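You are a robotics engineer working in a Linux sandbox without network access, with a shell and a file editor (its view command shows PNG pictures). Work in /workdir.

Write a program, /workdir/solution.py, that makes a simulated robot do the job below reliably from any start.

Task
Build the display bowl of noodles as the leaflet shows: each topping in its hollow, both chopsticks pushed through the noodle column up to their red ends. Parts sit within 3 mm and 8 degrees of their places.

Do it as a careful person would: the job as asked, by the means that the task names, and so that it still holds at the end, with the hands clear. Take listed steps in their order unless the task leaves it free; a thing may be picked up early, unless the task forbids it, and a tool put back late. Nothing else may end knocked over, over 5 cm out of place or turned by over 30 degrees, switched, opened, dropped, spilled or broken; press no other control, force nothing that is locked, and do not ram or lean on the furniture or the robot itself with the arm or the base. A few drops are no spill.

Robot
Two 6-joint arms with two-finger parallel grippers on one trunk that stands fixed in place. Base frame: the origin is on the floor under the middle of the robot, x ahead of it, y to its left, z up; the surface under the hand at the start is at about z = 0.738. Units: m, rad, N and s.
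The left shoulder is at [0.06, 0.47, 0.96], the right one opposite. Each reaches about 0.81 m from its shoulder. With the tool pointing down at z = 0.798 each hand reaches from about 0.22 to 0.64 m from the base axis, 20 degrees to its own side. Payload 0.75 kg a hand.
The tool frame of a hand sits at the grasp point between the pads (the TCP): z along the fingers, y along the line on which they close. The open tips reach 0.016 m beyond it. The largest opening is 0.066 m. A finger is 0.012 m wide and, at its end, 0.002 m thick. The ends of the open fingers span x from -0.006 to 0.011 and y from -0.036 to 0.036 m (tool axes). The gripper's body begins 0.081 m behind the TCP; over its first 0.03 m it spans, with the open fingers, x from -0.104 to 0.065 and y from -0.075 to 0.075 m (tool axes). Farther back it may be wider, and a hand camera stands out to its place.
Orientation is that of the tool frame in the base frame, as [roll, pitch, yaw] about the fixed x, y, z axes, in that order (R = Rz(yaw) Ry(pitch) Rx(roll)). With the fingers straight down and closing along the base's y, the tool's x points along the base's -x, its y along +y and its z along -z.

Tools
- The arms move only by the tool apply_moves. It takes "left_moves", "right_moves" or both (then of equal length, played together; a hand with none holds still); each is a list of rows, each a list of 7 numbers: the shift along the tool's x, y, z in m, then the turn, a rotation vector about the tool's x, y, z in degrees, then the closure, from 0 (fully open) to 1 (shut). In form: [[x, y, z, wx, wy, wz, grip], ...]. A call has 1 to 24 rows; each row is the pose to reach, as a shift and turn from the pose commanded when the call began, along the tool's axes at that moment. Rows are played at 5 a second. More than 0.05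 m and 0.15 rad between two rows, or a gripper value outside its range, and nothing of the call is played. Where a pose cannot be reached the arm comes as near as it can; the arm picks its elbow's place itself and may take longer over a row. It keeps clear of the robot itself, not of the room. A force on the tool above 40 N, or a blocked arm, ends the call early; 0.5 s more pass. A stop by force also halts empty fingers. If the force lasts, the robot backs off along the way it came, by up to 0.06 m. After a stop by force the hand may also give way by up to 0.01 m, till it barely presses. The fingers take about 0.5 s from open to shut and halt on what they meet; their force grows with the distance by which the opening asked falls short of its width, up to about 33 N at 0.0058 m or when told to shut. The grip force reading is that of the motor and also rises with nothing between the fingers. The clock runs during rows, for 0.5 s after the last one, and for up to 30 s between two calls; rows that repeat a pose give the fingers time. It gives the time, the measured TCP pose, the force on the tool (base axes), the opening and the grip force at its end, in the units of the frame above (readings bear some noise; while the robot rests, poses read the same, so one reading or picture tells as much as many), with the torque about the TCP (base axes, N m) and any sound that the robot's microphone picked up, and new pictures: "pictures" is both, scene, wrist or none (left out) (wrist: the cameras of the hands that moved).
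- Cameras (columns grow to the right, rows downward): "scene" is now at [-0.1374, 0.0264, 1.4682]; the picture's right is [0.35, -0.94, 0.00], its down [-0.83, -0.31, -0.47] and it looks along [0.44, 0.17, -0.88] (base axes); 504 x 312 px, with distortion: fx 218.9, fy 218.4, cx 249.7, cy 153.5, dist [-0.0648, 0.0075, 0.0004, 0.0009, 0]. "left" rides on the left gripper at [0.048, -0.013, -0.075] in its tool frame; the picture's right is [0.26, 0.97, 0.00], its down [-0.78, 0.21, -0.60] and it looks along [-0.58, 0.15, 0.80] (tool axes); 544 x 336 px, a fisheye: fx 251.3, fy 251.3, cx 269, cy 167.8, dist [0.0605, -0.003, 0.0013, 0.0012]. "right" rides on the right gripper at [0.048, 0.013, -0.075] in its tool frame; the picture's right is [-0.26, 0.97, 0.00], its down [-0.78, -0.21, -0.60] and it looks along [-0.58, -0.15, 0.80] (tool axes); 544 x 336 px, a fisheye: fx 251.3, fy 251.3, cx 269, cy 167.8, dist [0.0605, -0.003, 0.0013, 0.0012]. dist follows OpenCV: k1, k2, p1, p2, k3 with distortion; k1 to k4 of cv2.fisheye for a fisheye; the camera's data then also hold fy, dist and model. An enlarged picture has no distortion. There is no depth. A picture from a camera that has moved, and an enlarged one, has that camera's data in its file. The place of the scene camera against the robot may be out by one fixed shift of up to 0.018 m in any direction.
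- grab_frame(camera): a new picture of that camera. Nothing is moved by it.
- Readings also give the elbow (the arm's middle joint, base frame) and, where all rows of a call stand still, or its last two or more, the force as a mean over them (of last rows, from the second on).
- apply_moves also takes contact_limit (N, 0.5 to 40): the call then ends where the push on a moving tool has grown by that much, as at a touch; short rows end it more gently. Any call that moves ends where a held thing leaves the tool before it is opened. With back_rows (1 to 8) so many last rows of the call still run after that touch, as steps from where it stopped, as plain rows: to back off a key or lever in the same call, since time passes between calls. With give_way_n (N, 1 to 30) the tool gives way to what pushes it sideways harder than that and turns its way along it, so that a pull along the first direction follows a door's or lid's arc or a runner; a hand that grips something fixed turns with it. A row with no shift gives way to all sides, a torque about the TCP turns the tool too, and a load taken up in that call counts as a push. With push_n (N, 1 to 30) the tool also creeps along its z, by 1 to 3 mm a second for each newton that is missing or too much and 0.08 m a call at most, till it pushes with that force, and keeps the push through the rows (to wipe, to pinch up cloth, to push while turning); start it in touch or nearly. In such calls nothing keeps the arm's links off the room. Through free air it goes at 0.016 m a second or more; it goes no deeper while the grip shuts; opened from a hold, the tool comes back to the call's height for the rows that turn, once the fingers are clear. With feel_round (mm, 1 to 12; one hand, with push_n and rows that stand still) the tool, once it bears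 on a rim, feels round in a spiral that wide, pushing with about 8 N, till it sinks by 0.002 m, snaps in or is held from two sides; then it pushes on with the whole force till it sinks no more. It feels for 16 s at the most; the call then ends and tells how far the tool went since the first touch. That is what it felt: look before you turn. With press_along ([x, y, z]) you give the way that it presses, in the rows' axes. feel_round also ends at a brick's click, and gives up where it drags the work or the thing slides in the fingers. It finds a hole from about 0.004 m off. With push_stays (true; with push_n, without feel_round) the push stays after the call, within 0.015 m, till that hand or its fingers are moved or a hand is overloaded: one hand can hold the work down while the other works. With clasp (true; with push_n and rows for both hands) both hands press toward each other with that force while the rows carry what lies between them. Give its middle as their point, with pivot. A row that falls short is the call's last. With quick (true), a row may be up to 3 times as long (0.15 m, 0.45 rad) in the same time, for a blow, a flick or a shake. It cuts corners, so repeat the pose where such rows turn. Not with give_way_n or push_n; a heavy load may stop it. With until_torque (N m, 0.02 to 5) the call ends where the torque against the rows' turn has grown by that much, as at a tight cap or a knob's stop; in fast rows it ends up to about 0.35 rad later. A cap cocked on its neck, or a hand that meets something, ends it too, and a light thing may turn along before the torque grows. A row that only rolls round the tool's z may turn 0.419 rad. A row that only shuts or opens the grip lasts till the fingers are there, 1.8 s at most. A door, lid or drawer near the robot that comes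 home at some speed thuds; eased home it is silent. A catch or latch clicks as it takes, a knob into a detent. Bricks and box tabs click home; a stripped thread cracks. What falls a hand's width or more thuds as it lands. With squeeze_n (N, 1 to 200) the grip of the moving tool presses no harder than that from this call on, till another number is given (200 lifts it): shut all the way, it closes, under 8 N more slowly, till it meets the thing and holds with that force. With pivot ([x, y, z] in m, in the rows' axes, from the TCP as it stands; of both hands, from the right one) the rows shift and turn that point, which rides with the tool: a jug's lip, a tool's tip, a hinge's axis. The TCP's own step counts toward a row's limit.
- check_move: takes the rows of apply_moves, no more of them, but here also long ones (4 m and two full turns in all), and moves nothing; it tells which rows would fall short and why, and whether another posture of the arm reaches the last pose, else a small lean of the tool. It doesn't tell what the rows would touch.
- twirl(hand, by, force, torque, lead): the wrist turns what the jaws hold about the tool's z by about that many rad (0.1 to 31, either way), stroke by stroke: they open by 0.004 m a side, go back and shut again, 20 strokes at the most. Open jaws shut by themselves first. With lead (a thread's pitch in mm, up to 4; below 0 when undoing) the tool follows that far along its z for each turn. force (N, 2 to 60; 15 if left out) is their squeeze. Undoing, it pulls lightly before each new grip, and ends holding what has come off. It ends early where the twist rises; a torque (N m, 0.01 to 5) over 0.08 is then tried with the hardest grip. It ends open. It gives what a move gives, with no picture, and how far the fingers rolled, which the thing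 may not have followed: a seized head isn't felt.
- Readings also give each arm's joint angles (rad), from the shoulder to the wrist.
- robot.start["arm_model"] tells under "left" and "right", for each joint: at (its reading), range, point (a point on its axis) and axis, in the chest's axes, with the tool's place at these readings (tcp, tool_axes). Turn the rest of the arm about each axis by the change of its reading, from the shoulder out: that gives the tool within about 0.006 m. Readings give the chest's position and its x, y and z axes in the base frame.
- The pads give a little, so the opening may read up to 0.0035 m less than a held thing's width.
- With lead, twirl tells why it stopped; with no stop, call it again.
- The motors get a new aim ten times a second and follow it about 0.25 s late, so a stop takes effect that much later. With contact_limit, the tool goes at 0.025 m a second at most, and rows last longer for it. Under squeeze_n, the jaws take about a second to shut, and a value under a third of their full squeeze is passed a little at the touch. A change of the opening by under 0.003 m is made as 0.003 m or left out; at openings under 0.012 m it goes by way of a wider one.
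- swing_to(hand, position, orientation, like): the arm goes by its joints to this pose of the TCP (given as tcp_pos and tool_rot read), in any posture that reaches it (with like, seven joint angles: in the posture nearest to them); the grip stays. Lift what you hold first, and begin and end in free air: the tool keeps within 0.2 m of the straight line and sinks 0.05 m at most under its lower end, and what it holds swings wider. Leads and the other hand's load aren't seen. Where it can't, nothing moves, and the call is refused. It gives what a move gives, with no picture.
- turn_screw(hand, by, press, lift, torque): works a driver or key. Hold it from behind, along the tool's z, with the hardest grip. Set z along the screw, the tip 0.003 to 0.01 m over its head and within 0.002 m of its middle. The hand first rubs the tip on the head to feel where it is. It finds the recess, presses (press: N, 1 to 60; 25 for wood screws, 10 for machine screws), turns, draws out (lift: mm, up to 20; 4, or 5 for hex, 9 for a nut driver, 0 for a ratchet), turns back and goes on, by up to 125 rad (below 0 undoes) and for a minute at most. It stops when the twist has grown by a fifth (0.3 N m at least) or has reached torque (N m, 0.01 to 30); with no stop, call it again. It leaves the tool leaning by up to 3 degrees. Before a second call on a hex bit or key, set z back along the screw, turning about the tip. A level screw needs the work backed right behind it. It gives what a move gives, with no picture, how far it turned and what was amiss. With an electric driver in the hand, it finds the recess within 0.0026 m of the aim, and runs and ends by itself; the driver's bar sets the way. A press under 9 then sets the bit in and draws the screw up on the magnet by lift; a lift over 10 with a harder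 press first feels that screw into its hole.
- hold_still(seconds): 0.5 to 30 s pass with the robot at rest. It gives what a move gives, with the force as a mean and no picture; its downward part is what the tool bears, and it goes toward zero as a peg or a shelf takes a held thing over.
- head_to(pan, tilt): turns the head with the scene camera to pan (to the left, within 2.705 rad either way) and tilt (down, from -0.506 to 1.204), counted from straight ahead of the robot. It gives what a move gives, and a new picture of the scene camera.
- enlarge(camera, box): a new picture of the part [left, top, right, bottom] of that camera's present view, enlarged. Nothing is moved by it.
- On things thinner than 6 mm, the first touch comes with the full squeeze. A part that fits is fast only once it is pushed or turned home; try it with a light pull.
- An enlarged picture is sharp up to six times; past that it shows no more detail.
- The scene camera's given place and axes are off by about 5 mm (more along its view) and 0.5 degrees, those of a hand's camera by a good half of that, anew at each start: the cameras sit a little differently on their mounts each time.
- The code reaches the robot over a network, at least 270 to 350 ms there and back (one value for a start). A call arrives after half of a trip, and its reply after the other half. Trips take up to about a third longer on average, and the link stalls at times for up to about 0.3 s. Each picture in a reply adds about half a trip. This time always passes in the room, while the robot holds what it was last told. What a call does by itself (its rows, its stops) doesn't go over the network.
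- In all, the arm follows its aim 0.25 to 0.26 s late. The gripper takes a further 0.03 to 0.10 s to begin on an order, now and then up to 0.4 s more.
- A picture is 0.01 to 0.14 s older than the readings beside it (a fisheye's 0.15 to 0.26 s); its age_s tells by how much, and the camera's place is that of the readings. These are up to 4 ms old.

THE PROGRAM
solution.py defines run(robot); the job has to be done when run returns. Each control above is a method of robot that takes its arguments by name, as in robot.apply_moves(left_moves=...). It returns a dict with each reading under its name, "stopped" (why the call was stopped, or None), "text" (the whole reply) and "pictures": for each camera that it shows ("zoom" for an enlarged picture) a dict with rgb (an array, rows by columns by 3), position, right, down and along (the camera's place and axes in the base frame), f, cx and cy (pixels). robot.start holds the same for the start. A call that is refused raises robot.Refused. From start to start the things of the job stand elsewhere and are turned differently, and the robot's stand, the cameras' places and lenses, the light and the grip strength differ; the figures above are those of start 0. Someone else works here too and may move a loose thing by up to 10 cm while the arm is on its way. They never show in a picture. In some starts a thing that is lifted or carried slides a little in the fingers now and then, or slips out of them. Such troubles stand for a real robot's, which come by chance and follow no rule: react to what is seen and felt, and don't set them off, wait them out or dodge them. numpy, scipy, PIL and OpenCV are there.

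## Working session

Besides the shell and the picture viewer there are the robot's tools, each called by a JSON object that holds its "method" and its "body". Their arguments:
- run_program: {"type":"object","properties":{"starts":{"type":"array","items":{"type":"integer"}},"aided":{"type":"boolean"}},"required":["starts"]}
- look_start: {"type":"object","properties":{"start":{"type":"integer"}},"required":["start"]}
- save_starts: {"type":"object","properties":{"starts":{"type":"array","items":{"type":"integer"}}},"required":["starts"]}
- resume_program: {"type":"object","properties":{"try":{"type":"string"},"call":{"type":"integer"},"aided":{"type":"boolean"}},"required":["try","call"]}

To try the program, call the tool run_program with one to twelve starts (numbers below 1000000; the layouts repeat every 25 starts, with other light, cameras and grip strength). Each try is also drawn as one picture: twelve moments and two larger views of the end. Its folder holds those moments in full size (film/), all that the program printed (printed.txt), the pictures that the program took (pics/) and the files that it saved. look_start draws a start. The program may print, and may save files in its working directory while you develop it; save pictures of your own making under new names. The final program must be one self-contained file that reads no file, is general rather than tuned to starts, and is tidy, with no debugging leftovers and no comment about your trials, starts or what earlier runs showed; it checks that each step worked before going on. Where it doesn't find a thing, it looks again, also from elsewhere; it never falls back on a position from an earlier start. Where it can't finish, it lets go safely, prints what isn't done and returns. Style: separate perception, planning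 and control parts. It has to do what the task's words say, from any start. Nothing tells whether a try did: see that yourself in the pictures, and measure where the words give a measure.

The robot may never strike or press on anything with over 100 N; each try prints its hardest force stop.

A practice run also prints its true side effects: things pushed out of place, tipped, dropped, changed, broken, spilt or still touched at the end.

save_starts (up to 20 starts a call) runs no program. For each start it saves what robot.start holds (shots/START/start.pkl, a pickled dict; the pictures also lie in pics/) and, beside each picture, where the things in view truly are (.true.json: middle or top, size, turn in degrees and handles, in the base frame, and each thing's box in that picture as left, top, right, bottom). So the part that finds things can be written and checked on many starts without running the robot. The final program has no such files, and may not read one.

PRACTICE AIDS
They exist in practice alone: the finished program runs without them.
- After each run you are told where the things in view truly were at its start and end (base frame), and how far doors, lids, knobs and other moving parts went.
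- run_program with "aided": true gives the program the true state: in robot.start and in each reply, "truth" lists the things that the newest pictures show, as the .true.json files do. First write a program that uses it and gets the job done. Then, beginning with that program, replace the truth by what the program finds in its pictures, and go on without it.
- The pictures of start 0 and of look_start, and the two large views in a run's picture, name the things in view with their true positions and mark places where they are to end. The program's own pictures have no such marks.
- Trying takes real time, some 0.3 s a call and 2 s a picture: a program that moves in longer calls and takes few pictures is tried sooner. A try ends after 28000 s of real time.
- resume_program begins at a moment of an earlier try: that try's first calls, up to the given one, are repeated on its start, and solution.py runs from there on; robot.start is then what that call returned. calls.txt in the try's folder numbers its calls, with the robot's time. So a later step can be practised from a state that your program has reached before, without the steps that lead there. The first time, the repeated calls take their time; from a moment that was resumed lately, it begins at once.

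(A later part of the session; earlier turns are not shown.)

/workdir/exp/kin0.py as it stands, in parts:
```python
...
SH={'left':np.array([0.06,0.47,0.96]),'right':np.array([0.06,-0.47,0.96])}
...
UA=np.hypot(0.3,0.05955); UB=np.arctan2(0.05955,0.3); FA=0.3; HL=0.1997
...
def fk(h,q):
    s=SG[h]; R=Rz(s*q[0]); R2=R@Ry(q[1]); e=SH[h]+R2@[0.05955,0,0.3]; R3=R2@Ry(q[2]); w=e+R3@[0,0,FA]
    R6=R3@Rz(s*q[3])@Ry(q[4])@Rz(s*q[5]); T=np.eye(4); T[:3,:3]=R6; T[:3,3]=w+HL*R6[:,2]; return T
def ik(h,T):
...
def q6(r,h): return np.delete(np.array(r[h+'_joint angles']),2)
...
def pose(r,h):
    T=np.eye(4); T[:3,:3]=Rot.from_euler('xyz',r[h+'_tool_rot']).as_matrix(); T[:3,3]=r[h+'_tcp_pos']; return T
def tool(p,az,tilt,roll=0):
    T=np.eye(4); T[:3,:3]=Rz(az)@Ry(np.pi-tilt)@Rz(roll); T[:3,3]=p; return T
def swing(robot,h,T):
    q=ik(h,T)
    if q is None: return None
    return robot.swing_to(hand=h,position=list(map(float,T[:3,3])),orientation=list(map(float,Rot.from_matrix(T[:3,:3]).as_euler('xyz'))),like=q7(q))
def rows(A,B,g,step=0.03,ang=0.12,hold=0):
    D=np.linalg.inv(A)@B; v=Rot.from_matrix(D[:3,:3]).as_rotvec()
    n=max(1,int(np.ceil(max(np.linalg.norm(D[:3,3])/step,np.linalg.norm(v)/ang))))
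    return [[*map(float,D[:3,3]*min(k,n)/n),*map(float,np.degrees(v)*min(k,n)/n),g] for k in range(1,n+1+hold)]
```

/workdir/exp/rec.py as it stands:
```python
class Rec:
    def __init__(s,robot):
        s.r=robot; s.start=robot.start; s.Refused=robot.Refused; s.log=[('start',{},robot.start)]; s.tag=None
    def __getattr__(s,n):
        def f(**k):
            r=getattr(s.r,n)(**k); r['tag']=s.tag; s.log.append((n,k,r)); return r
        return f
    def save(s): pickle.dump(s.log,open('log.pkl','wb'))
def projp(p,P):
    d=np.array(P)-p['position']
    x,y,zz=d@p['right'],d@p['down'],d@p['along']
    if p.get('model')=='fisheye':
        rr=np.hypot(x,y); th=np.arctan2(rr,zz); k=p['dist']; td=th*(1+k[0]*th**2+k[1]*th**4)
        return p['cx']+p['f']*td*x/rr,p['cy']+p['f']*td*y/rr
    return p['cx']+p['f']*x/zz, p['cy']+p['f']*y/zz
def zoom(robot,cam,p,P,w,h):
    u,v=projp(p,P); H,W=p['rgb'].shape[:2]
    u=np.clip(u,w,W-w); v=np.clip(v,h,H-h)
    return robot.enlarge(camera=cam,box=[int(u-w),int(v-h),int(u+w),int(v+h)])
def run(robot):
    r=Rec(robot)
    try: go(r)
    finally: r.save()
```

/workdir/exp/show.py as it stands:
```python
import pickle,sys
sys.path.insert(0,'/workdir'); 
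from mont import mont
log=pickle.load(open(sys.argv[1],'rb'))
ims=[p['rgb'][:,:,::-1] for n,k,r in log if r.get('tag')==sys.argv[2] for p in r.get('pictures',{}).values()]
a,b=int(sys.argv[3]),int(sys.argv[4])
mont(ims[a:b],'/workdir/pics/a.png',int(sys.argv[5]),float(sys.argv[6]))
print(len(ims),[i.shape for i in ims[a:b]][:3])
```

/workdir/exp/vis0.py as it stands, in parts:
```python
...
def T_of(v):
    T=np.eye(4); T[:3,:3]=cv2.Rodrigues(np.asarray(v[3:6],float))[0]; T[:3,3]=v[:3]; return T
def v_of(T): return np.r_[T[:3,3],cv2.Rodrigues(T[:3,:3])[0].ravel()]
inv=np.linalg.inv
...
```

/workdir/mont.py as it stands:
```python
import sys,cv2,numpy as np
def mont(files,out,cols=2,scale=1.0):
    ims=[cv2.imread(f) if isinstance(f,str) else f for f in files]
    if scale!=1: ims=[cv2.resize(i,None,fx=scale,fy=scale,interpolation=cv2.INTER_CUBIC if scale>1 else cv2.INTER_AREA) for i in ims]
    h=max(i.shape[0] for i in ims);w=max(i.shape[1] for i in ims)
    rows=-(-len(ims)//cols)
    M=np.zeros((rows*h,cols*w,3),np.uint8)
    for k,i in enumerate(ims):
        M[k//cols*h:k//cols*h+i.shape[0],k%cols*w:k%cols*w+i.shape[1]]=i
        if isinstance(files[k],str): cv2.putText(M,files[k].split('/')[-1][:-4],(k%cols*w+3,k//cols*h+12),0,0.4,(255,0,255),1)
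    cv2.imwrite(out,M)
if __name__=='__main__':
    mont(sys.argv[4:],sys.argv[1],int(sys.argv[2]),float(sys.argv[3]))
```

View /workdir/pics/a.png

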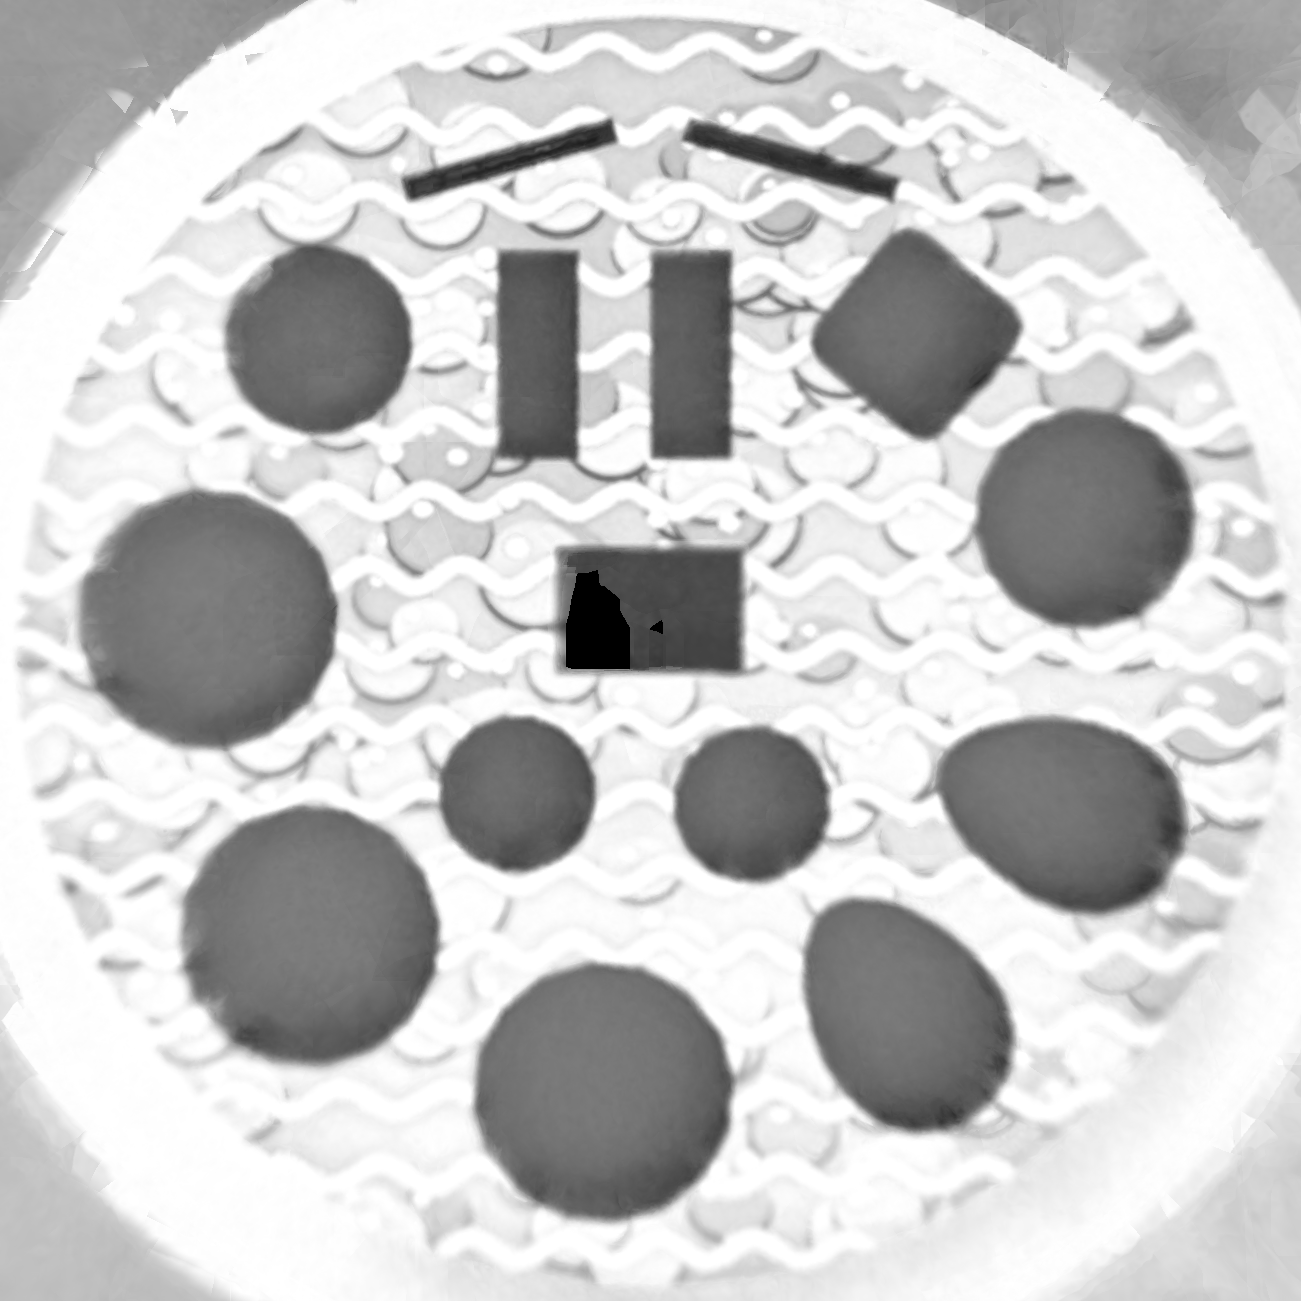

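```bash
cd /workdir; cp pics/a.png exp/bowlmap.png; cat > exp/geo2.py <<'E'
import sys; sys.path.insert(0,'/workdir/exp'); sys.path.insert(0,'/workdir')
from vis0 import *
np.set_printoptions(precision=2,suppress=True,linewidth=170)
M=cv2.imread('exp/bowlmap.png',0); x=pickle.load(open('exp/rim.pkl','rb')); sc=0.135/x[2]; res=0.2*sc; print(sc,x[3]*sc)
up=cv2.resize(cv2.GaussianBlur(M,(0,0),1),None,fx=3,fy=3,interpolation=cv2.INTER_CUBIC)
m=cv2.morphologyEx((up<150).astype(np.uint8),cv2.MORPH_OPEN,cv2.getStructuringElement(cv2.MORPH_ELLIPSE,(27,27)))
out=[]
for c in cv2.findContours(m,cv2.RETR_EXTERNAL,cv2.CHAIN_APPROX_NONE)[0]:
    p=(c[:,0]+0.5)/3-0.5; P=(np.c_[p[:,0]-650,650-p[:,1]]*res).astype(np.float32); mo=cv2.moments(P)
    if mo['m00']<100 or np.hypot(*P.mean(0))>115: continue
    cc=np.array([mo['m10'],mo['m01']])/mo['m00']; r=np.linalg.norm(P-cc,axis=1); rect=cv2.minAreaRect(P)
    print(cc,'polar',np.array([np.hypot(*cc),np.degrees(np.arctan2(cc[1],cc[0]))]),'req %.2f'%np.sqrt(mo['m00']/np.pi),np.array([r.min(),r.max()]),np.array(rect[1]),'%.1f'%rect[2],'ax %.1f'%np.degrees(0.5*np.arctan2(2*mo['mu11'],mo['mu20']-mo['mu02'])))
    out.append((cc,P))
pickle.dump(out,open('exp/holl.pkl','wb'))
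from kin0 import fk,q6,pose
views,Ts0,scn=pickle.load(open('exp/ba7.pkl','rb')); log=pickle.load(open('runs/005_start7/log.pkl','rb'))
B=T_of([0.395,0.059,0.822-x[3]*sc,0,0,np.pi/2])
def fix(T): T=T.copy(); T[:3,3]=(T[:3,3]-[x[0],x[1],0])*sc; return B@T
print('scene',v_of(inv(scn[0].T)@fix(Ts0))*[1e3,1e3,1e3,57.3,57.3,57.3], (fix(Ts0)-scn[0].T)[:3,3]*1000)
D=[]
for v in views:
    if v['zoom'] or v['n']<20: continue
    h=v['h']; r=log[v['i']-1][2]; P=pose(r,h); X=inv(P)@v['c'].T; Tt=fix(v['T'])@inv(X)
    print(h[0],q6(r,h),(Tt-P)[:3,3]*1000,v_of(inv(P)@Tt)[3:]*57.3); D.append((h,q6(r,h),P,X,Tt))
pickle.dump(D,open('exp/arm7.pkl','wb'))
E
python3 exp/geo2.py
```

```text
0.984237496143606 0.013731716647908926
[ -9.14 -87.01] polar [ 87.49 -96.  ] req 25.07 [24.44 25.87] [49.84 50.17] 39.1 ax -23.3
[ 50.19 -72.08] polar [ 87.84 -55.15] req 21.11 [17.79 26.11] [36.59 49.72] 42.4 ax -55.6
[-66.82 -56.17] polar [  87.3  -139.95] req 25.03 [22.48 26.11] [50.47 50.01] 18.1 ax -78.4
[ 20.02 -30.28] polar [ 36.3  -56.53] req 15.15 [14.62 15.71] [30.31 30.25] 90.0 ax 17.6
[ 81.9  -31.77] polar [ 87.84 -21.2 ] req 21.19 [17.49 26.57] [36.88 50.03] 61.1 ax -20.9
[-26.18 -28.19] polar [  38.47 -132.88] req 15.16 [14.71 15.91] [30.12 30.36] 44.1 ax -6.8
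[0.18 8.06] polar [ 8.06 88.7 ] req 16.70 [11.89 21.64] [25.32 37.39] 88.7 ax -1.3
[-86.83   6.04] polar [ 87.04 176.02] req 24.96 [23.25 26.27] [49.9  50.08] 62.3 ax 49.5
[85.64 25.98] polar [89.49 16.88] req 21.25 [20.7  22.03] [42.48 42.52] 60.8 ax 38.1
[ 8.07 58.23] polar [58.79 82.11] req 14.21 [ 7.64 21.58] [17.12 40.91] 1.2 ax 89.9
[-22.06  58.1 ] polar [ 62.14 110.79] req 14.33 [ 7.52 22.04] [42.35 16.58] 89.1 ax -90.0
[-65.07  60.99] polar [ 89.19 136.85] req 18.10 [16.18 19.55] [36.17 35.8 ] 45.3 ax 76.2
[52.37 62.14] polar [81.26 49.88] req 18.13 [15.91 20.77] [33.6  33.67] 48.7 ax -39.7
[28.1  96.52] polar [100.53  73.77] req 8.32 [ 2.59 22.2 ] [ 6.45 43.32] 75.9 ax -15.6
[-27.74  96.48] polar [100.39 106.04] req 7.93 [ 2.3  21.69] [43.18  5.16] 15.7 ax 15.8
scene [11.12  2.66 11.51 -0.01  0.18 -0.07] [  5.09 -11.11 -10.67]
l [ 0.8   0.57  1.34  0.38  0.9  -2.1 ] [2.41 0.43 0.34] [ 0.57 -0.34  4.17]
l [ 0.91  0.34  1.61 -0.34  0.83  2.21] [-0.68 -2.43  0.47] [-0.25 -0.87  4.25]
l [ 0.88  0.44  1.57  0.24  0.81 -1.03] [ 1.23  2.32 -0.45] [0.32 0.14 4.24]
l [ 0.97  0.49  1.19 -0.26  1.16  0.28] [-1.54  2.57  0.82] [-0.73 -0.32  3.99]
l [ 0.9   0.58  1.25 -0.1   1.03  0.88] [-2.03  0.76  0.39] [-0.67 -0.36  4.16]
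l [0.77 0.26 1.58 0.1  1.02 0.21] [-0.96  2.62  0.41] [-0.51  0.2   4.16]
l [ 0.92  0.69  0.96 -0.06  1.39  0.14] [-0.59  2.34  1.34] [-0.58  0.07  3.94]
l [0.85 0.07 1.91 0.27 0.7  0.8 ] [-2.66  0.43  0.3 ] [-0.73  0.07  4.18]
l [ 1.01  0.69  0.95 -0.06  1.4   1.82] [-1.61 -1.38  1.43] [-0.31 -0.95  3.89]
l [ 0.98  0.69  1.09 -0.04  1.23 -0.32] [0.65 2.32 1.04] [-0.27  0.23  4.02]
l [ 0.79  0.19  1.83  0.26  0.85 -2.  ] [2.62 1.17 0.44] [ 0.56 -0.31  4.21]
l [ 0.77  0.21  1.76  0.1   0.84 -1.75] [2.59 1.57 1.03] [ 0.47 -0.15  4.2 ]
l [ 0.78  0.62  1.02  0.04  1.2  -0.97] [1.61 2.08 1.29] [0.06 0.66 4.06]
r [ 1.24  0.84  0.68 -0.31  1.34 -0.63] [-4.12 -4.93 -0.09] [-2.87 -3.31  2.24]
r [ 1.03  0.9   0.5  -0.26  1.33 -0.75] [-3.27 -6.16 -0.72] [-2.23 -3.43  2.42]
r [ 0.9   0.86  0.81 -0.06  1.17  0.32] [-3.88 -0.94  2.44] [-4.26 -0.3   2.72]
r [ 0.96  0.88  0.72 -0.03  1.08  0.44] [-2.75 -1.61  4.34] [-3.89  0.15  3.07]
r [ 0.86  0.85  0.76  0.14  1.09 -1.36] [ 1.12 -4.93  4.64] [ 0.74 -3.82  2.94]
r [1.1  0.74 1.   0.02 1.27 0.5 ] [-5.72  1.62  4.56] [-4.78  0.83  2.16]
r [ 0.85  0.77  0.94  0.16  1.06 -1.41] [ 0.82 -3.76  4.49] [ 0.86 -3.85  2.92]
r [ 1.06  0.92  0.62  0.01  1.57 -0.54] [-5.8  -1.89  3.62] [-3.44 -3.64  0.97]
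r [ 0.85  0.89  0.61  0.25  1.21 -1.62] [ 1.2  -5.17  6.46] [ 1.9  -3.73  2.38]
r [ 1.03  0.46  1.29  0.05  1.14 -1.16] [-2.6  -2.56  4.4 ] [-0.37 -4.24  2.66]
r [0.94 0.83 0.65 0.   1.38 0.85] [-4.84  0.08  4.54] [-4.14  1.94  1.78]
r [1.08 0.8  0.88 0.09 1.22 1.15] [-3.15  2.74  6.84] [-3.42  3.26  2.33]
r [ 1.07  0.84  0.66 -0.12  1.45 -0.97] [-4.12 -3.99  1.85] [-1.55 -4.37  1.67]
r [ 0.98  0.69  1.02 -0.14  1.22  0.29] [-4.99 -0.65  1.22] [-4.46  0.02  2.58]
```

```bash
cd /workdir; cat > exp/armfit.py <<'E'
import sys; sys.path.insert(0,'/workdir/exp')
from vis0 import *; from kin0 import *
np.set_printoptions(precision=2,suppress=True,linewidth=170)
D=pickle.load(open('exp/arm7.pkl','rb'))
def lever(h,q):
    e=UA*np.sin(q[1]+UB); T=fk(h,q); w=T[:3,3]-HL*T[:3,2]; rw=np.hypot(*(w-SH[h])[:2]); rt=np.hypot(*(T[:3,3]-0.1*T[:3,2]-SH[h])[:2])
    return np.array([0,0.8*e*0.6+0.6*(e+rw)/2+0.8*rt,0.6*(rw-e)/2+0.8*(rt-e),0,0.8*(rt-rw),0])
for mode in ('off','off+cam','off+cam+sag','cam'):
  for h in SH:
    d=[x for x in D if x[0]==h]
    def f(z,raw=False):
        out=[]
        for _,q,P,X,Tt in d:
            q=ik(h,P)
            T=T_of(z[15:21])@fk(h,q+z[:6]*('off' in mode)+('sag' in mode)*lever(h,q)*np.array([0,z[12],z[13],0,z[14],0]))@T_of(z[6:12]*('cam' in mode))
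            out.append(np.r_[(T-Tt)[:3,3]*1000,v_of(inv(Tt)@T)[3:]*57.3])
        if raw: return np.array(out)
        return np.r_[(np.array(out)*[1,1,1,5,5,5]).ravel(),z[:15]*5,z[15:21]*[1000,1000,1000,200,200,100]]
    s=least_squares(f,np.zeros(21)); r=f(s.x,True)
    print(mode,h,'rms',r.std(0),'off',s.x[:6]*57.3,'cam',s.x[6:12]*[1e3,1e3,1e3,57.3,57.3,57.3],'sag',s.x[12:15]*57.3)
    if mode=='off+cam+sag': print(r)
E
python3 exp/armfit.py
```

```text
off left rms [1.94 1.5  0.46 0.14 0.14 0.08] off [ 0.01  0.36 -0.64 -0.6   0.79 -3.5 ] cam [ 0. -0. -0.  0.  0.  0.] sag [-0. -0.  0.]
off right rms [1.23 1.91 0.84 0.07 0.15 0.08] off [-0.1   0.23 -1.14  4.4  -0.4  -0.46] cam [ 0.  0.  0.  0. -0.  0.] sag [-0. -0.  0.]
off+cam left rms [0.29 0.29 0.32 0.08 0.13 0.04] off [ 0.26 -0.01 -0.12 -0.68  0.55 -1.72] cam [ 2.59  0.56 -1.63 -0.09 -0.32  1.72] sag [-0. -0.  0.]
off+cam right rms [0.28 0.33 0.4  0.07 0.11 0.09] off [-0.59  0.15 -1.04  4.42 -0.44 -0.2 ] cam [ 2.43  2.17  0.65 -0.2   0.04 -0.2 ] sag [-0.  0. -0.]
off+cam+sag left rms [0.28 0.3  0.25 0.07 0.13 0.04] off [ 0.24  0.18  0.43 -0.64  0.52 -1.75] cam [ 2.59  0.59 -1.74 -0.09 -0.31  1.75] sag [-0.08 -2.14  3.52]
[[-0.18  0.15 -0.11  0.05 -0.02  0.04]
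 [-0.41  0.14  0.46  0.03  0.05 -0.08]
 [-0.11  0.23  0.22 -0.03  0.11 -0.  ]
 [ 0.75 -0.41  0.23  0.12  0.25  0.01]
 [-0.09 -0.06  0.14 -0.01  0.03 -0.05]
 [-0.22 -0.61 -0.16 -0.06 -0.07 -0.01]
 [-0.1  -0.02 -0.01 -0.09 -0.05 -0.02]
 [ 0.12  0.16 -0.37  0.05 -0.07  0.08]
 [ 0.    0.14 -0.02 -0.03  0.03  0.02]
 [-0.1   0.43  0.18 -0.14  0.03  0.  ]
 [ 0.25 -0.16  0.09  0.06  0.02  0.01]
 [ 0.24 -0.33 -0.08  0.06  0.03  0.02]
 [-0.17  0.37 -0.5  -0.01 -0.34 -0.03]]
off+cam+sag right rms [0.26 0.36 0.36 0.07 0.11 0.09] off [-0.61  0.08 -1.83  4.42 -0.34 -0.2 ] cam [ 2.4   2.16  0.68 -0.21  0.04 -0.2 ] sag [ 0.08  2.3  -4.67]
[[ 0.13  0.08 -0.75  0.06  0.04 -0.01]
 [ 0.23  0.7   0.3  -0.04 -0.04 -0.18]
 [ 0.12  0.11  0.43 -0.09  0.2   0.03]
 [-0.11  0.03 -0.26 -0.12 -0.01 -0.03]
 [-0.48 -0.24  0.36 -0.07 -0.05 -0.08]
 [-0.01 -0.07 -0.15  0.07 -0.11  0.1 ]
 [ 0.15 -0.48  0.66  0.04 -0.04  0.03]
 [ 0.28 -0.7   0.01  0.07  0.01 -0.  ]
 [-0.25 -0.18  0.22 -0.08 -0.03 -0.16]
 [ 0.15  0.39 -0.29  0.09  0.03  0.1 ]
 [ 0.41  0.47  0.03  0.02  0.22  0.08]
 [-0.38 -0.06 -0.38  0.02 -0.18  0.07]
 [ 0.25 -0.19 -0.23  0.03  0.06 -0.03]
 [-0.21  0.19  0.2  -0.01 -0.09  0.08]]
cam left rms [0.6  0.57 0.61 0.22 0.3  0.12] off [0. 0. 0. 0. 0. 0.] cam [ 2.49  0.7  -1.68 -0.04 -0.33  4.55] sag [-0. -0. -0.]
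cam right rms [2.76 4.01 2.67 1.29 0.9  0.44] off [0. 0. 0. 0. 0. 0.] cam [ 1.46  3.13 -6.72 -0.96 -0.09  5.2 ] sag [-0.  0. -0.]
```

```bash
cd /workdir
cat > exp/fr.py <<'E'
import sys; sys.path.insert(0,'/workdir/exp')
from vis0 import *; from kin0 import *
np.set_printoptions(precision=1,suppress=True,linewidth=170,formatter={'float':lambda x:'%5.1f'%x})
log=pickle.load(open('runs/005_start7/log.pkl','rb'))
C=None;n=0
for nm,k,r in log:
    if r.get('tag')=='bowl' and nm=='hold_still':
        print('swing',h[0],(ik(h,pose(r,h))-ik(h,C))*1000, np.sign(ik(h,C)-qp)) if n%3==0 else 0; n+=1; qp=ik(h,C)
    if nm=='swing_to':
        h=k['hand']; C=np.eye(4); C[:3,:3]=Rot.from_euler('xyz',k['orientation']).as_matrix(); C[:3,3]=k['position']; q0=ik(h,C)
        if n==0: qp=q0
    if r.get('tag')=='small' and nm=='apply_moves' and h=='left':
        C=C@T_of(k[h+'_moves'][-1][:6]); qc=ik(h,C); q=ik(h,pose(r,h)); print((qc-q0)*1000,(q-q0)*1000,(q-qc)*1000)
E
python3 exp/fr.py | head -80
```

```text
swing l [  1.6   6.0  13.9  -4.3   6.6  -2.7] [  0.0   0.0   0.0   0.0   0.0   0.0]
swing l [ -3.3  32.5   2.6  -0.1   2.1  -3.7] [  1.0  -1.0   1.0  -1.0  -1.0  -1.0]
swing l [  1.9  30.9   0.9  -9.8   4.3   7.8] [ -1.0  -1.0   1.0   1.0  -1.0  -1.0]
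swing l [ -1.0   8.8  13.2   2.3   1.3  -3.6] [  1.0   1.0  -1.0  -1.0   1.0   1.0]
swing l [  0.2   3.2  16.7   0.5  -0.4  -2.7] [ -1.0   1.0  -1.0  -1.0  -1.0   1.0]
[  0.0  -3.0   4.8  -0.0  -1.8   0.0] [ -0.8  26.7   2.6   1.5   0.6  -4.0] [ -0.9  29.7  -2.1   1.5   2.4  -4.1]
[  0.1  -6.0   9.5  -0.0  -3.5   0.1] [ -1.1  22.8   9.7   1.4   1.4  -4.2] [ -1.2  28.8   0.2   1.4   4.9  -4.3]
[  0.1  -8.9  14.2  -0.0  -5.3   0.2] [ -0.5  19.8  10.8   0.4   1.4  -3.2] [ -0.7  28.8  -3.4   0.5   6.7  -3.4]
[  0.2 -11.9  19.0  -0.0  -7.0   0.2] [ -0.7  17.4  16.5   0.3   0.1  -3.3] [ -0.8  29.3  -2.4   0.3   7.1  -3.5]
[  0.2 -14.9  23.7  -0.0  -8.8   0.3] [ -0.1  13.9  22.4   0.2  -2.3  -2.7] [ -0.3  28.8  -1.3   0.3   6.5  -3.0]
[  0.3 -17.9  28.4  -0.0 -10.5   0.3] [  0.0  10.8  26.7   0.2  -3.5  -2.6] [ -0.3  28.6  -1.6   0.3   7.0  -2.9]
[  0.2 -14.9  23.7  -0.0  -8.8   0.3] [ -0.3  10.7  27.0   1.3  -5.7  -3.4] [ -0.5  25.6   3.3   1.3   3.1  -3.7]
[  0.2 -11.9  19.0  -0.0  -7.0   0.2] [ -0.3  10.7  27.0   1.3  -5.7  -3.4] [ -0.5  22.6   8.0   1.3   1.4  -3.6]
[  0.1  -8.9  14.2  -0.0  -5.3   0.2] [ -0.3  10.7  27.0   1.3  -5.7  -3.4] [ -0.4  19.6  12.7   1.3  -0.4  -3.6]
[  0.1  -6.0   9.5  -0.0  -3.5   0.1] [  0.0   9.6  28.3   0.1  -7.9  -1.5] [ -0.1  15.6  18.8   0.1  -4.4  -1.6]
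[  0.0  -3.0   4.8  -0.0  -1.8   0.0] [ -0.7   9.6  21.7   0.1  -3.3  -2.3] [ -0.8  12.6  16.9   0.1  -1.5  -2.3]
[  0.0   0.0   0.0   0.0   0.0   0.0] [ -0.1   9.8  15.3  -0.1  -2.0  -0.6] [ -0.1   9.8  15.3  -0.1  -2.0  -0.6]
[ -0.0   3.0  -4.8   0.0   1.8  -0.0] [ -0.9  10.7   6.2   2.4   3.0  -3.5] [ -0.9   7.7  11.0   2.4   1.3  -3.4]
[ -0.1   6.0  -9.6   0.0   3.6  -0.1] [ -1.1  11.4   3.8   2.2   2.7  -1.6] [ -1.0   5.4  13.4   2.2  -0.9  -1.5]
[ -0.1   9.0 -14.4   0.0   5.4  -0.1] [ -0.7  15.7  -0.8   2.1   3.1  -1.1] [ -0.5   6.8  13.5   2.1  -2.3  -1.0]
[ -0.2  12.0 -19.2   0.0   7.2  -0.2] [ -0.7  16.8  -3.2   2.1   4.3  -1.2] [ -0.5   4.8  16.0   2.1  -2.9  -1.0]
[ -0.2  15.0 -24.0   0.0   9.0  -0.2] [ -0.4  17.3  -5.2   2.1   6.0  -0.8] [ -0.2   2.3  18.8   2.1  -3.1  -0.6]
[ -0.3  18.0 -28.9   0.0  10.9  -0.3] [  0.2  21.3 -11.0   2.1   7.6  -0.3] [  0.4   3.3  17.8   2.0  -3.2   0.0]
[ -0.2  15.0 -24.0   0.0   9.0  -0.2] [  0.2  21.3 -11.0   2.1   7.6  -0.3] [  0.4   6.4  13.0   2.0  -1.4  -0.0]
[ -0.2  12.0 -19.2   0.0   7.2  -0.2] [  0.2  21.3 -11.0   2.1   7.6  -0.3] [  0.4   9.4   8.2   2.0   0.4  -0.1]
[ -0.1   9.0 -14.4   0.0   5.4  -0.1] [  0.2  21.3 -11.0   2.1   7.6  -0.3] [  0.3  12.4   3.3   2.0   2.3  -0.1]
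[ -0.1   6.0  -9.6   0.0   3.6  -0.1] [  0.2  20.9  -9.2   2.0   4.2  -0.2] [  0.3  14.9   0.4   2.0   0.7  -0.1]
[ -0.0   3.0  -4.8   0.0   1.8  -0.0] [ -0.9  20.2  -1.3   2.2   2.1  -1.4] [ -0.8  17.2   3.4   2.2   0.3  -1.3]
[  0.0   0.0   0.0   0.0   0.0   0.0] [ -0.3  21.2   2.7   2.3   1.1  -0.8] [ -0.3  21.2   2.7   2.3   1.1  -0.8]
[ -2.4  -0.1   0.1   0.3  -0.0  -2.5] [ -0.1  20.8   4.9   2.3   0.2  -0.6] [  2.3  20.9   4.8   2.0   0.2   1.9]
[ -4.8  -0.1   0.1   0.5  -0.1  -5.0] [ -1.2  21.6   3.7   1.3   1.7  -2.3] [  3.6  21.7   3.6   0.8   1.7   2.6]
[ -7.2  -0.1   0.2   0.8  -0.1  -7.5] [ -4.4  22.1   2.9   1.6   1.9  -5.6] [  2.8  22.3   2.7   0.8   2.0   1.8]
[ -9.6  -0.2   0.3   1.1  -0.1  -9.9] [ -9.2  22.1   3.3   3.1   1.5 -11.1] [  0.3  22.3   3.1   2.0   1.6  -1.1]
[-11.9  -0.2   0.3   1.3  -0.1 -12.4] [ -9.2  22.1   3.3   3.1   1.5 -11.1] [  2.7  22.3   3.1   1.8   1.6   1.4]
[-14.3  -0.2   0.3   1.6  -0.1 -14.9] [-13.8  21.5   3.5   3.5   2.0 -15.7] [  0.6  21.7   3.2   1.9   2.1  -0.8]
[-11.9  -0.2   0.3   1.3  -0.1 -12.4] [-14.8  21.5   3.5   3.5   1.9 -16.8] [ -2.8  21.7   3.2   2.2   2.1  -4.3]
[ -9.6  -0.2   0.3   1.1  -0.1  -9.9] [-14.8  21.5   3.5   3.5   1.9 -16.8] [ -5.2  21.7   3.3   2.5   2.0  -6.8]
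[ -7.2  -0.1   0.2   0.8  -0.1  -7.5] [-14.8  21.2   4.1   3.5  -0.3 -16.8] [ -7.6  21.3   3.9   2.7  -0.2  -9.3]
[ -4.8  -0.1   0.1   0.5  -0.1  -5.0] [-12.0  21.2   5.2   3.2  -1.4 -12.9] [ -7.3  21.3   5.1   2.7  -1.3  -8.0]
[ -2.4  -0.1   0.1   0.3  -0.0  -2.5] [-11.0  21.1   5.0   3.1  -1.1 -11.9] [ -8.7  21.1   4.9   2.9  -1.1  -9.4]
[  0.0   0.0   0.0   0.0   0.0   0.0] [ -7.5  21.6   4.9   2.9  -1.5  -8.3] [ -7.5  21.6   4.9   2.9  -1.5  -8.3]
[  2.4   0.1  -0.1  -0.3   0.0   2.5] [ -5.0  21.4   4.9   2.6  -1.3  -5.7] [ -7.4  21.3   5.0   2.9  -1.3  -8.1]
[  4.8   0.1  -0.2  -0.5   0.1   5.0] [ -0.5  22.0   4.7   2.3  -1.7  -1.0] [ -5.3  21.9   4.8   2.8  -1.8  -6.0]
[  7.2   0.2  -0.3  -0.8   0.1   7.5] [  1.9  21.9   4.1   2.1  -1.0   1.4] [ -5.3  21.7   4.4   2.9  -1.2  -6.0]
[  9.5   0.3  -0.4  -1.1   0.2   9.9] [  4.1  21.3   5.0   1.9  -1.3   3.7] [ -5.5  21.0   5.4   2.9  -1.5  -6.3]
[ 11.9   0.4  -0.6  -1.3   0.2  12.4] [  6.2  21.8   4.7   1.7  -1.5   5.9] [ -5.7  21.4   5.2   3.0  -1.7  -6.5]
[ 14.3   0.5  -0.7  -1.6   0.3  14.9] [ 11.0  21.2   5.6   3.5  -1.8   9.9] [ -3.3  20.7   6.3   5.1  -2.1  -5.0]
[ 11.9   0.4  -0.6  -1.3   0.2  12.4] [ 11.3  21.2   5.5   3.5  -1.8  10.3] [ -0.6  20.8   6.1   4.8  -2.0  -2.2]
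[  9.5   0.3  -0.4  -1.1   0.2   9.9] [ 11.3  21.2   5.5   3.5  -1.8  10.3] [  1.8  20.9   5.9   4.5  -2.0   0.3]
[  7.2   0.2  -0.3  -0.8   0.1   7.5] [  9.0  21.5   5.1   3.7  -1.7   7.8] [  1.8  21.3   5.4   4.5  -1.8   0.4]
[  4.8   0.1  -0.2  -0.5   0.1   5.0] [  6.9  21.4   5.3   1.7  -1.7   5.6] [  2.1  21.2   5.4   2.3  -1.7   0.6]
[  2.4   0.1  -0.1  -0.3   0.0   2.5] [  3.8  22.1   4.2   2.0  -1.3   2.4] [  1.4  22.0   4.3   2.3  -1.3  -0.1]
[  0.0   0.0   0.0   0.0   0.0   0.0] [  3.2  22.1   4.2   2.0  -1.3   2.8] [  3.2  22.1   4.2   2.0  -1.3   2.8]
[ -0.0   1.4   1.5  -0.0  -2.8   0.0] [  2.3  21.3   5.1   2.2  -1.4  -0.2] [  2.3  19.9   3.6   2.2   1.5  -0.2]
[ -0.0   2.8   2.9  -0.0  -5.7   0.0] [  1.9  21.4   4.8   2.1  -1.3   1.4] [  1.9  18.7   1.9   2.1   4.4   1.4]
[ -0.0   4.2   4.3  -0.0  -8.5   0.0] [  1.2  21.5   5.0   2.0  -6.5   0.7] [  1.2  17.3   0.7   2.0   2.0   0.7]
[ -0.0   5.6   5.8  -0.0 -11.4   0.0] [  1.2  21.5   5.0   2.0  -6.5   0.7] [  1.2  15.9  -0.8   2.0   4.8   0.7]
[ -0.0   7.0   7.2  -0.0 -14.2   0.0] [  0.5  20.4   6.6   2.0 -13.1   0.1] [  0.5  13.4  -0.5   2.0   1.1   0.1]
[ -0.0   8.5   8.6  -0.0 -17.0   0.0] [  0.5  20.4   6.6   2.0 -13.1   0.1] [  0.5  11.9  -1.9   2.0   4.0   0.1]
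[ -0.0   7.0   7.2  -0.0 -14.2   0.0] [  0.5  20.4   6.6   2.0 -13.1   0.1] [  0.5  13.4  -0.5   2.0   1.1   0.1]
[ -0.0   5.6   5.8  -0.0 -11.4   0.0] [  0.5  20.4   6.6   2.0 -13.1   0.1] [  0.5  14.8   0.9   2.0  -1.7   0.1]
[ -0.0   4.2   4.3  -0.0  -8.5   0.0] [  0.5  21.3   5.6   2.0 -10.9   0.1] [  0.5  17.1   1.2   2.0  -2.3   0.1]
[ -0.0   2.8   2.9  -0.0  -5.7   0.0] [  1.3  21.7   4.7   2.0  -6.4   0.9] [  1.3  18.9   1.8   2.0  -0.7   0.9]
[ -0.0   1.4   1.5  -0.0  -2.8   0.0] [  1.2  21.5   5.2   2.1  -4.8   0.7] [  1.2  20.1   3.8   2.1  -1.9   0.7]
[  0.0   0.0   0.0   0.0   0.0   0.0] [  0.9  22.0   4.4   2.2  -1.4   0.4] [  0.9  22.0   4.4   2.2  -1.4   0.4]
[  0.0  -1.4  -1.5   0.0   2.9  -0.0] [  0.9  21.8   4.4   2.2   0.7   0.4] [  0.9  23.2   5.9   2.2  -2.2   0.4]
[  0.0  -2.8  -2.9   0.0   5.7  -0.0] [  1.3  20.7   6.3   2.2   2.9   0.8] [  1.2  23.5   9.3   2.2  -2.8   0.8]
[  0.0  -4.1  -4.4   0.0   8.6  -0.0] [  1.1  21.1   5.5   2.3   7.3   0.6] [  1.1  25.3   9.9   2.3  -1.2   0.6]
[  0.0  -5.5  -5.9   0.0  11.4  -0.0] [  1.6  21.3   5.9   2.3   7.7   1.1] [  1.6  26.8  11.8   2.3  -3.7   1.1]
[  0.0  -6.8  -7.4   0.0  14.3  -0.0] [  1.5  21.1   6.5   2.3   9.4   2.0] [  1.5  28.0  13.9   2.3  -4.9   2.0]
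[  0.0  -8.2  -9.0   0.0  17.1  -0.0] [  1.0  21.6   4.5   2.5  14.9   0.4] [  0.9  29.8  13.4   2.5  -2.3   0.4]
[  0.0  -6.8  -7.4   0.0  14.3  -0.0] [  1.0  21.7   3.3   2.5  16.0   0.4] [  0.9  28.5  10.7   2.5   1.7   0.4]
[  0.0  -5.5  -5.9   0.0  11.4  -0.0] [  1.0  21.7   3.3   2.5  16.0   0.4] [  0.9  27.2   9.2   2.5   4.6   0.4]
[  0.0  -4.1  -4.4   0.0   8.6  -0.0] [  1.0  21.7   3.3   2.5  16.0   0.4] [  0.9  25.8   7.7   2.5   7.4   0.4]
[  0.0  -2.8  -2.9   0.0   5.7  -0.0] [  1.2  21.4   4.0   2.3   8.5   0.7] [  1.2  24.2   6.9   2.3   2.8   0.7]
[  0.0  -1.4  -1.5   0.0   2.9  -0.0] [  1.2  22.0   3.3   2.3   6.7   0.7] [  1.2  23.4   4.7   2.3   3.9   0.7]
[  0.0   0.0   0.0   0.0   0.0   0.0] [  1.2  21.6   3.7   2.2   4.8   0.7] [  1.2  21.6   3.7   2.2   4.8   0.7]
swing r [ -0.7   4.5  20.1  -0.5   3.3   0.4] [ -1.0   1.0  -1.0   1.0  -1.0  -1.0]
swing r [  3.2  44.3  -3.8  -8.2   6.4   7.6] [ -1.0  -1.0   1.0   1.0   1.0  -1.0]
swing r [  0.1   2.1  25.0   3.7  -9.8  -6.6] [  1.0   1.0  -1.0  -1.0   1.0   1.0]
```

```bash
cd /workdir
cat > exp/e2.py <<'E'
OFF={'left':np.radians([0.26,-0.01,-0.12,-0.68,0.55,-3.45]),'right':np.radians([-0.59,0.15,-1.04,4.42,-0.44,-0.3])}
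def cmd(h,T):
    q=ik(h,T)
    return None if q is None else fk(h,q-OFF[h]-[0,0.018,0.009,0,0,0])
def go(robot):
    tr=robot.start['truth']; B=np.array(tr[0]['centre']); zt=tr[0]['foot_top_z'][0]
    X={}
    for h in SH:
        c=robot.start['pictures'][h]; C=np.eye(4); C[:3,:3]=np.c_[c['right'],c['down'],c['along']]; C[:3,3]=c['position']; X[h]=np.linalg.inv(pose(robot.start,h))@C
    swing(robot,'left',tool([0.25,0.55,1.05],0,0)); swing(robot,'right',tool([0.25,-0.55,1.05],0,0))
    def view(h,P,tag,az,tilt,roll,d,w=45,off=0.015):
        robot.tag=tag
        T=tool([0,0,0],az,tilt,roll); T[:3,3]=np.array(P)-T[:3,:3]@[-off,0,d]
        C=cmd(h,T)
        if C is None: print('no',tag); return
        U=C.copy(); U[2,3]+=0.1
        try:
            swing(robot,h,C)
        except robot.Refused as e: print(tag,e); return
        r=robot.hold_still(seconds=0.5); Tt=fk(h,ik(h,pose(r,h))+OFF[h])@X[h]
        p=dict(robot.start['pictures'][h]); p.update(position=Tt[:3,3],right=Tt[:3,0],down=Tt[:3,1],along=Tt[:3,2])
        r=zoom(robot,h,p,P,w,w)
        for t in r['truth']:
            if ('col' in t['name'] or 'chop' in t['name']): print(t)
    def up(h):
        robot.apply_moves(**{h+'_moves':[[0,0,-0.04,0,0,0,0],[0,0,-0.08,0,0,0,0]]},pictures='none')
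    for h,i,tag in [('left',3,'pork'),('left',5,'egg'),('left',6,'fish'),('left',8,'mush'),('left',15,'sea'),('right',9,'corn'),('right',11,'onion'),('right',13,'bamboo'),('right',10,'butter')]:
        P=np.array(tr[i]['centre']); d=P-SH[h]; az=np.arctan2(d[1],d[0]); t=max(0,(np.hypot(*d[:2])-0.56)*5)
        far=0.17 if tag in('butter','onion') else 0.09
        view(h,P,'part',az,t,0,far,60 if tag=='sea' else 45); up(h)
        view(h,P,'part',az,max(t,0.4),1.5,far+0.02,60 if tag=='sea' else 45); up(h)
    robot.tag='grip'
    swing(robot,'right',tool([0.3,-0.2,1.05],0,0)); swing(robot,'left',tool([0.3,0.2,1.05],-np.pi/2,0.6))
    for g in (0,0.5,0.75,1):
        robot.apply_moves(right_moves=[[0,0,0,0,0,0,g]]*3,left_moves=[[0,0,0,0,0,0,0]]*3,pictures='none')
        r=robot.grab_frame(camera='right'); print(g,robot.hold_still(seconds=0.5)['right_gripper_width'])
    robot.enlarge(camera='right',box=[220,90,320,190])
    p=robot.head_to(pan=-0.4,tilt=0.7)['pictures']['scene']
    for roll in (0,np.pi/2):
        r=swing(robot,'right',tool([0.3,-0.2,1.05],0.0,-0.0,roll)); zoom(robot,'scene',p,[0.3,-0.2,1.12],80,70)
        robot.grab_frame(camera='left')
    swing(robot,'right',tool([0.25,-0.55,1.05],0,0))
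    robot.tag='drag'
    h='left'; T=tool([0.395,0.059+0.133,0.822+0.06],-np.pi/2,0,np.pi/2); C=cmd(h,T); swing(robot,h,C)
    def mv(T,g,**k):
        nonlocal C
        N=cmd(h,T); r=robot.apply_moves(left_moves=rows(C,N,g,step=0.005,hold=2),pictures='none',**k); C=N; print(r['stopped'],r['left_tcp_pos'],r['left_force'],r['left_gripper_width']); return r
    T[2,3]=0.822+0.008; mv(T,0.5); mv(T,1); robot.grab_frame(camera='left')
    T[0,3]-=0.07; mv(T,1); r=robot.grab_frame(camera='left'); print(r['truth'][0])
    mv(T,0.5); T[2,3]+=0.1; mv(T,0.5)
E
cat exp/kin0.py exp/rec.py exp/e2.py > solution.py
```

```text
(no output)
```

{"method": "run_program", "body": {"starts": [7], "aided": true}}

```text
start 7: the program ran to its end; ended at 136 s after 101 calls; force stops 0; side effects: none; picture: runs/006_start7/film.png
truly, at the start (base frame, m): red display bowl middle [0.395, 0.059, 0.78], turned 90.0 degrees; plastic pork slice middle [0.287, 0.254, 0.746], turned -43.0 degrees; plastic pork slice middle [0.59, 0.414, 0.746], turned -152.0 degrees; plastic pork slice middle [0.282, 0.416, 0.746], turned -69.0 degrees; plastic egg half middle [0.69, 0.262, 0.747], turned 67.0 degrees; plastic egg half middle [0.372, 0.48, 0.747], turned 49.0 degrees; plastic fish cake middle [0.239, 0.332, 0.746], turned 5.0 degrees; plastic fish cake middle [0.422, 0.249, 0.746], turned 141.0 degrees; plastic mushroom middle [0.575, 0.29, 0.748], turned 6.0 degrees; plastic sweetcorn heap middle [0.651, -0.321, 0.745], turned -126.0 degrees; plastic butter cube middle [0.33, -0.237, 0.745], turned 171.0 degrees; plastic spring onion heap middle [0.248, -0.24, 0.745], turned 32.0 degrees; plastic bamboo shoot middle [0.584, -0.03, 0.746], turned 73.0 degrees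; plastic bamboo shoot middle [0.371, -0.39, 0.746], turned 26.0 degrees; plastic seaweed sheet middle [0.485, 0.296, 0.775], turned -87.0 degrees; plastic seaweed sheet middle [0.481, 0.376, 0.775], turned -87.0 degrees
truly, at the end (base frame, m): red display bowl middle [0.386, 0.071, 0.78], turned 110.0 degrees; plastic pork slice middle [0.287, 0.254, 0.746], turned -43.0 degrees; plastic pork slice middle [0.59, 0.414, 0.746], turned -152.0 degrees; plastic pork slice middle [0.282, 0.416, 0.746], turned -69.0 degrees; plastic egg half middle [0.69, 0.262, 0.747], turned 67.0 degrees; plastic egg half middle [0.372, 0.48, 0.747], turned 49.0 degrees; plastic fish cake middle [0.239, 0.332, 0.746], turned 5.0 degrees; plastic fish cake middle [0.422, 0.249, 0.746], turned 141.0 degrees; plastic mushroom middle [0.575, 0.29, 0.748], turned 6.0 degrees; plastic sweetcorn heap middle [0.651, -0.321, 0.745], turned -126.0 degrees; plastic butter cube middle [0.33, -0.237, 0.745], turned 171.0 degrees; plastic spring onion heap middle [0.248, -0.24, 0.745], turned 32.0 degrees; plastic bamboo shoot middle [0.584, -0.03, 0.746], turned 73.0 degrees; plastic bamboo shoot middle [0.371, -0.39, 0.746], turned 26.0 degrees; plastic seaweed sheet middle [0.485, 0.296, 0.775], turned -87.0 degrees; plastic seaweed sheet middle [0.481, 0.376, 0.775], turned -87.0 degrees
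part it found no way there; nothing moved
part it found no way there; nothing moved
0 0.0661
0.5 0.033
0.75 0.0171
1 0.0
None [0.3997, 0.1888, 0.8362] [3.1, -1.9, 4.3] 0.033
None [0.399, 0.1893, 0.835] [0.5, 0.5, 4.0] 0.0092
None [0.343, 0.1954, 0.8342] [14.1, -6.4, 1.7] 0.0095
{'name': 'red display bowl', 'centre': [0.386, 0.071, 0.78], 'size': [0.27, 0.27, 0.085], 'yaw': 110.0, 'tilt': 0, 'foot_top_z': [0.737, 0.823]}
None [0.3435, 0.1959, 0.8342] [-0.3, -0.2, -0.5] 0.0333
None [0.3233, 0.1924, 0.9245] [1.8, -0.7, -6.5] 0.0333
```

```bash
cd /workdir; python3 exp/show.py runs/006_start7/log.pkl part 0 18 4 0.7; cp pics/a.png pics/b.png;  python3 exp/show.py runs/006_start7/log.pkl grip 0 10 4 0.7
```

```text
16 [(544, 544, 3), (544, 544, 3), (544, 544, 3)]
10 [(336, 544, 3), (336, 544, 3), (336, 544, 3)]
```

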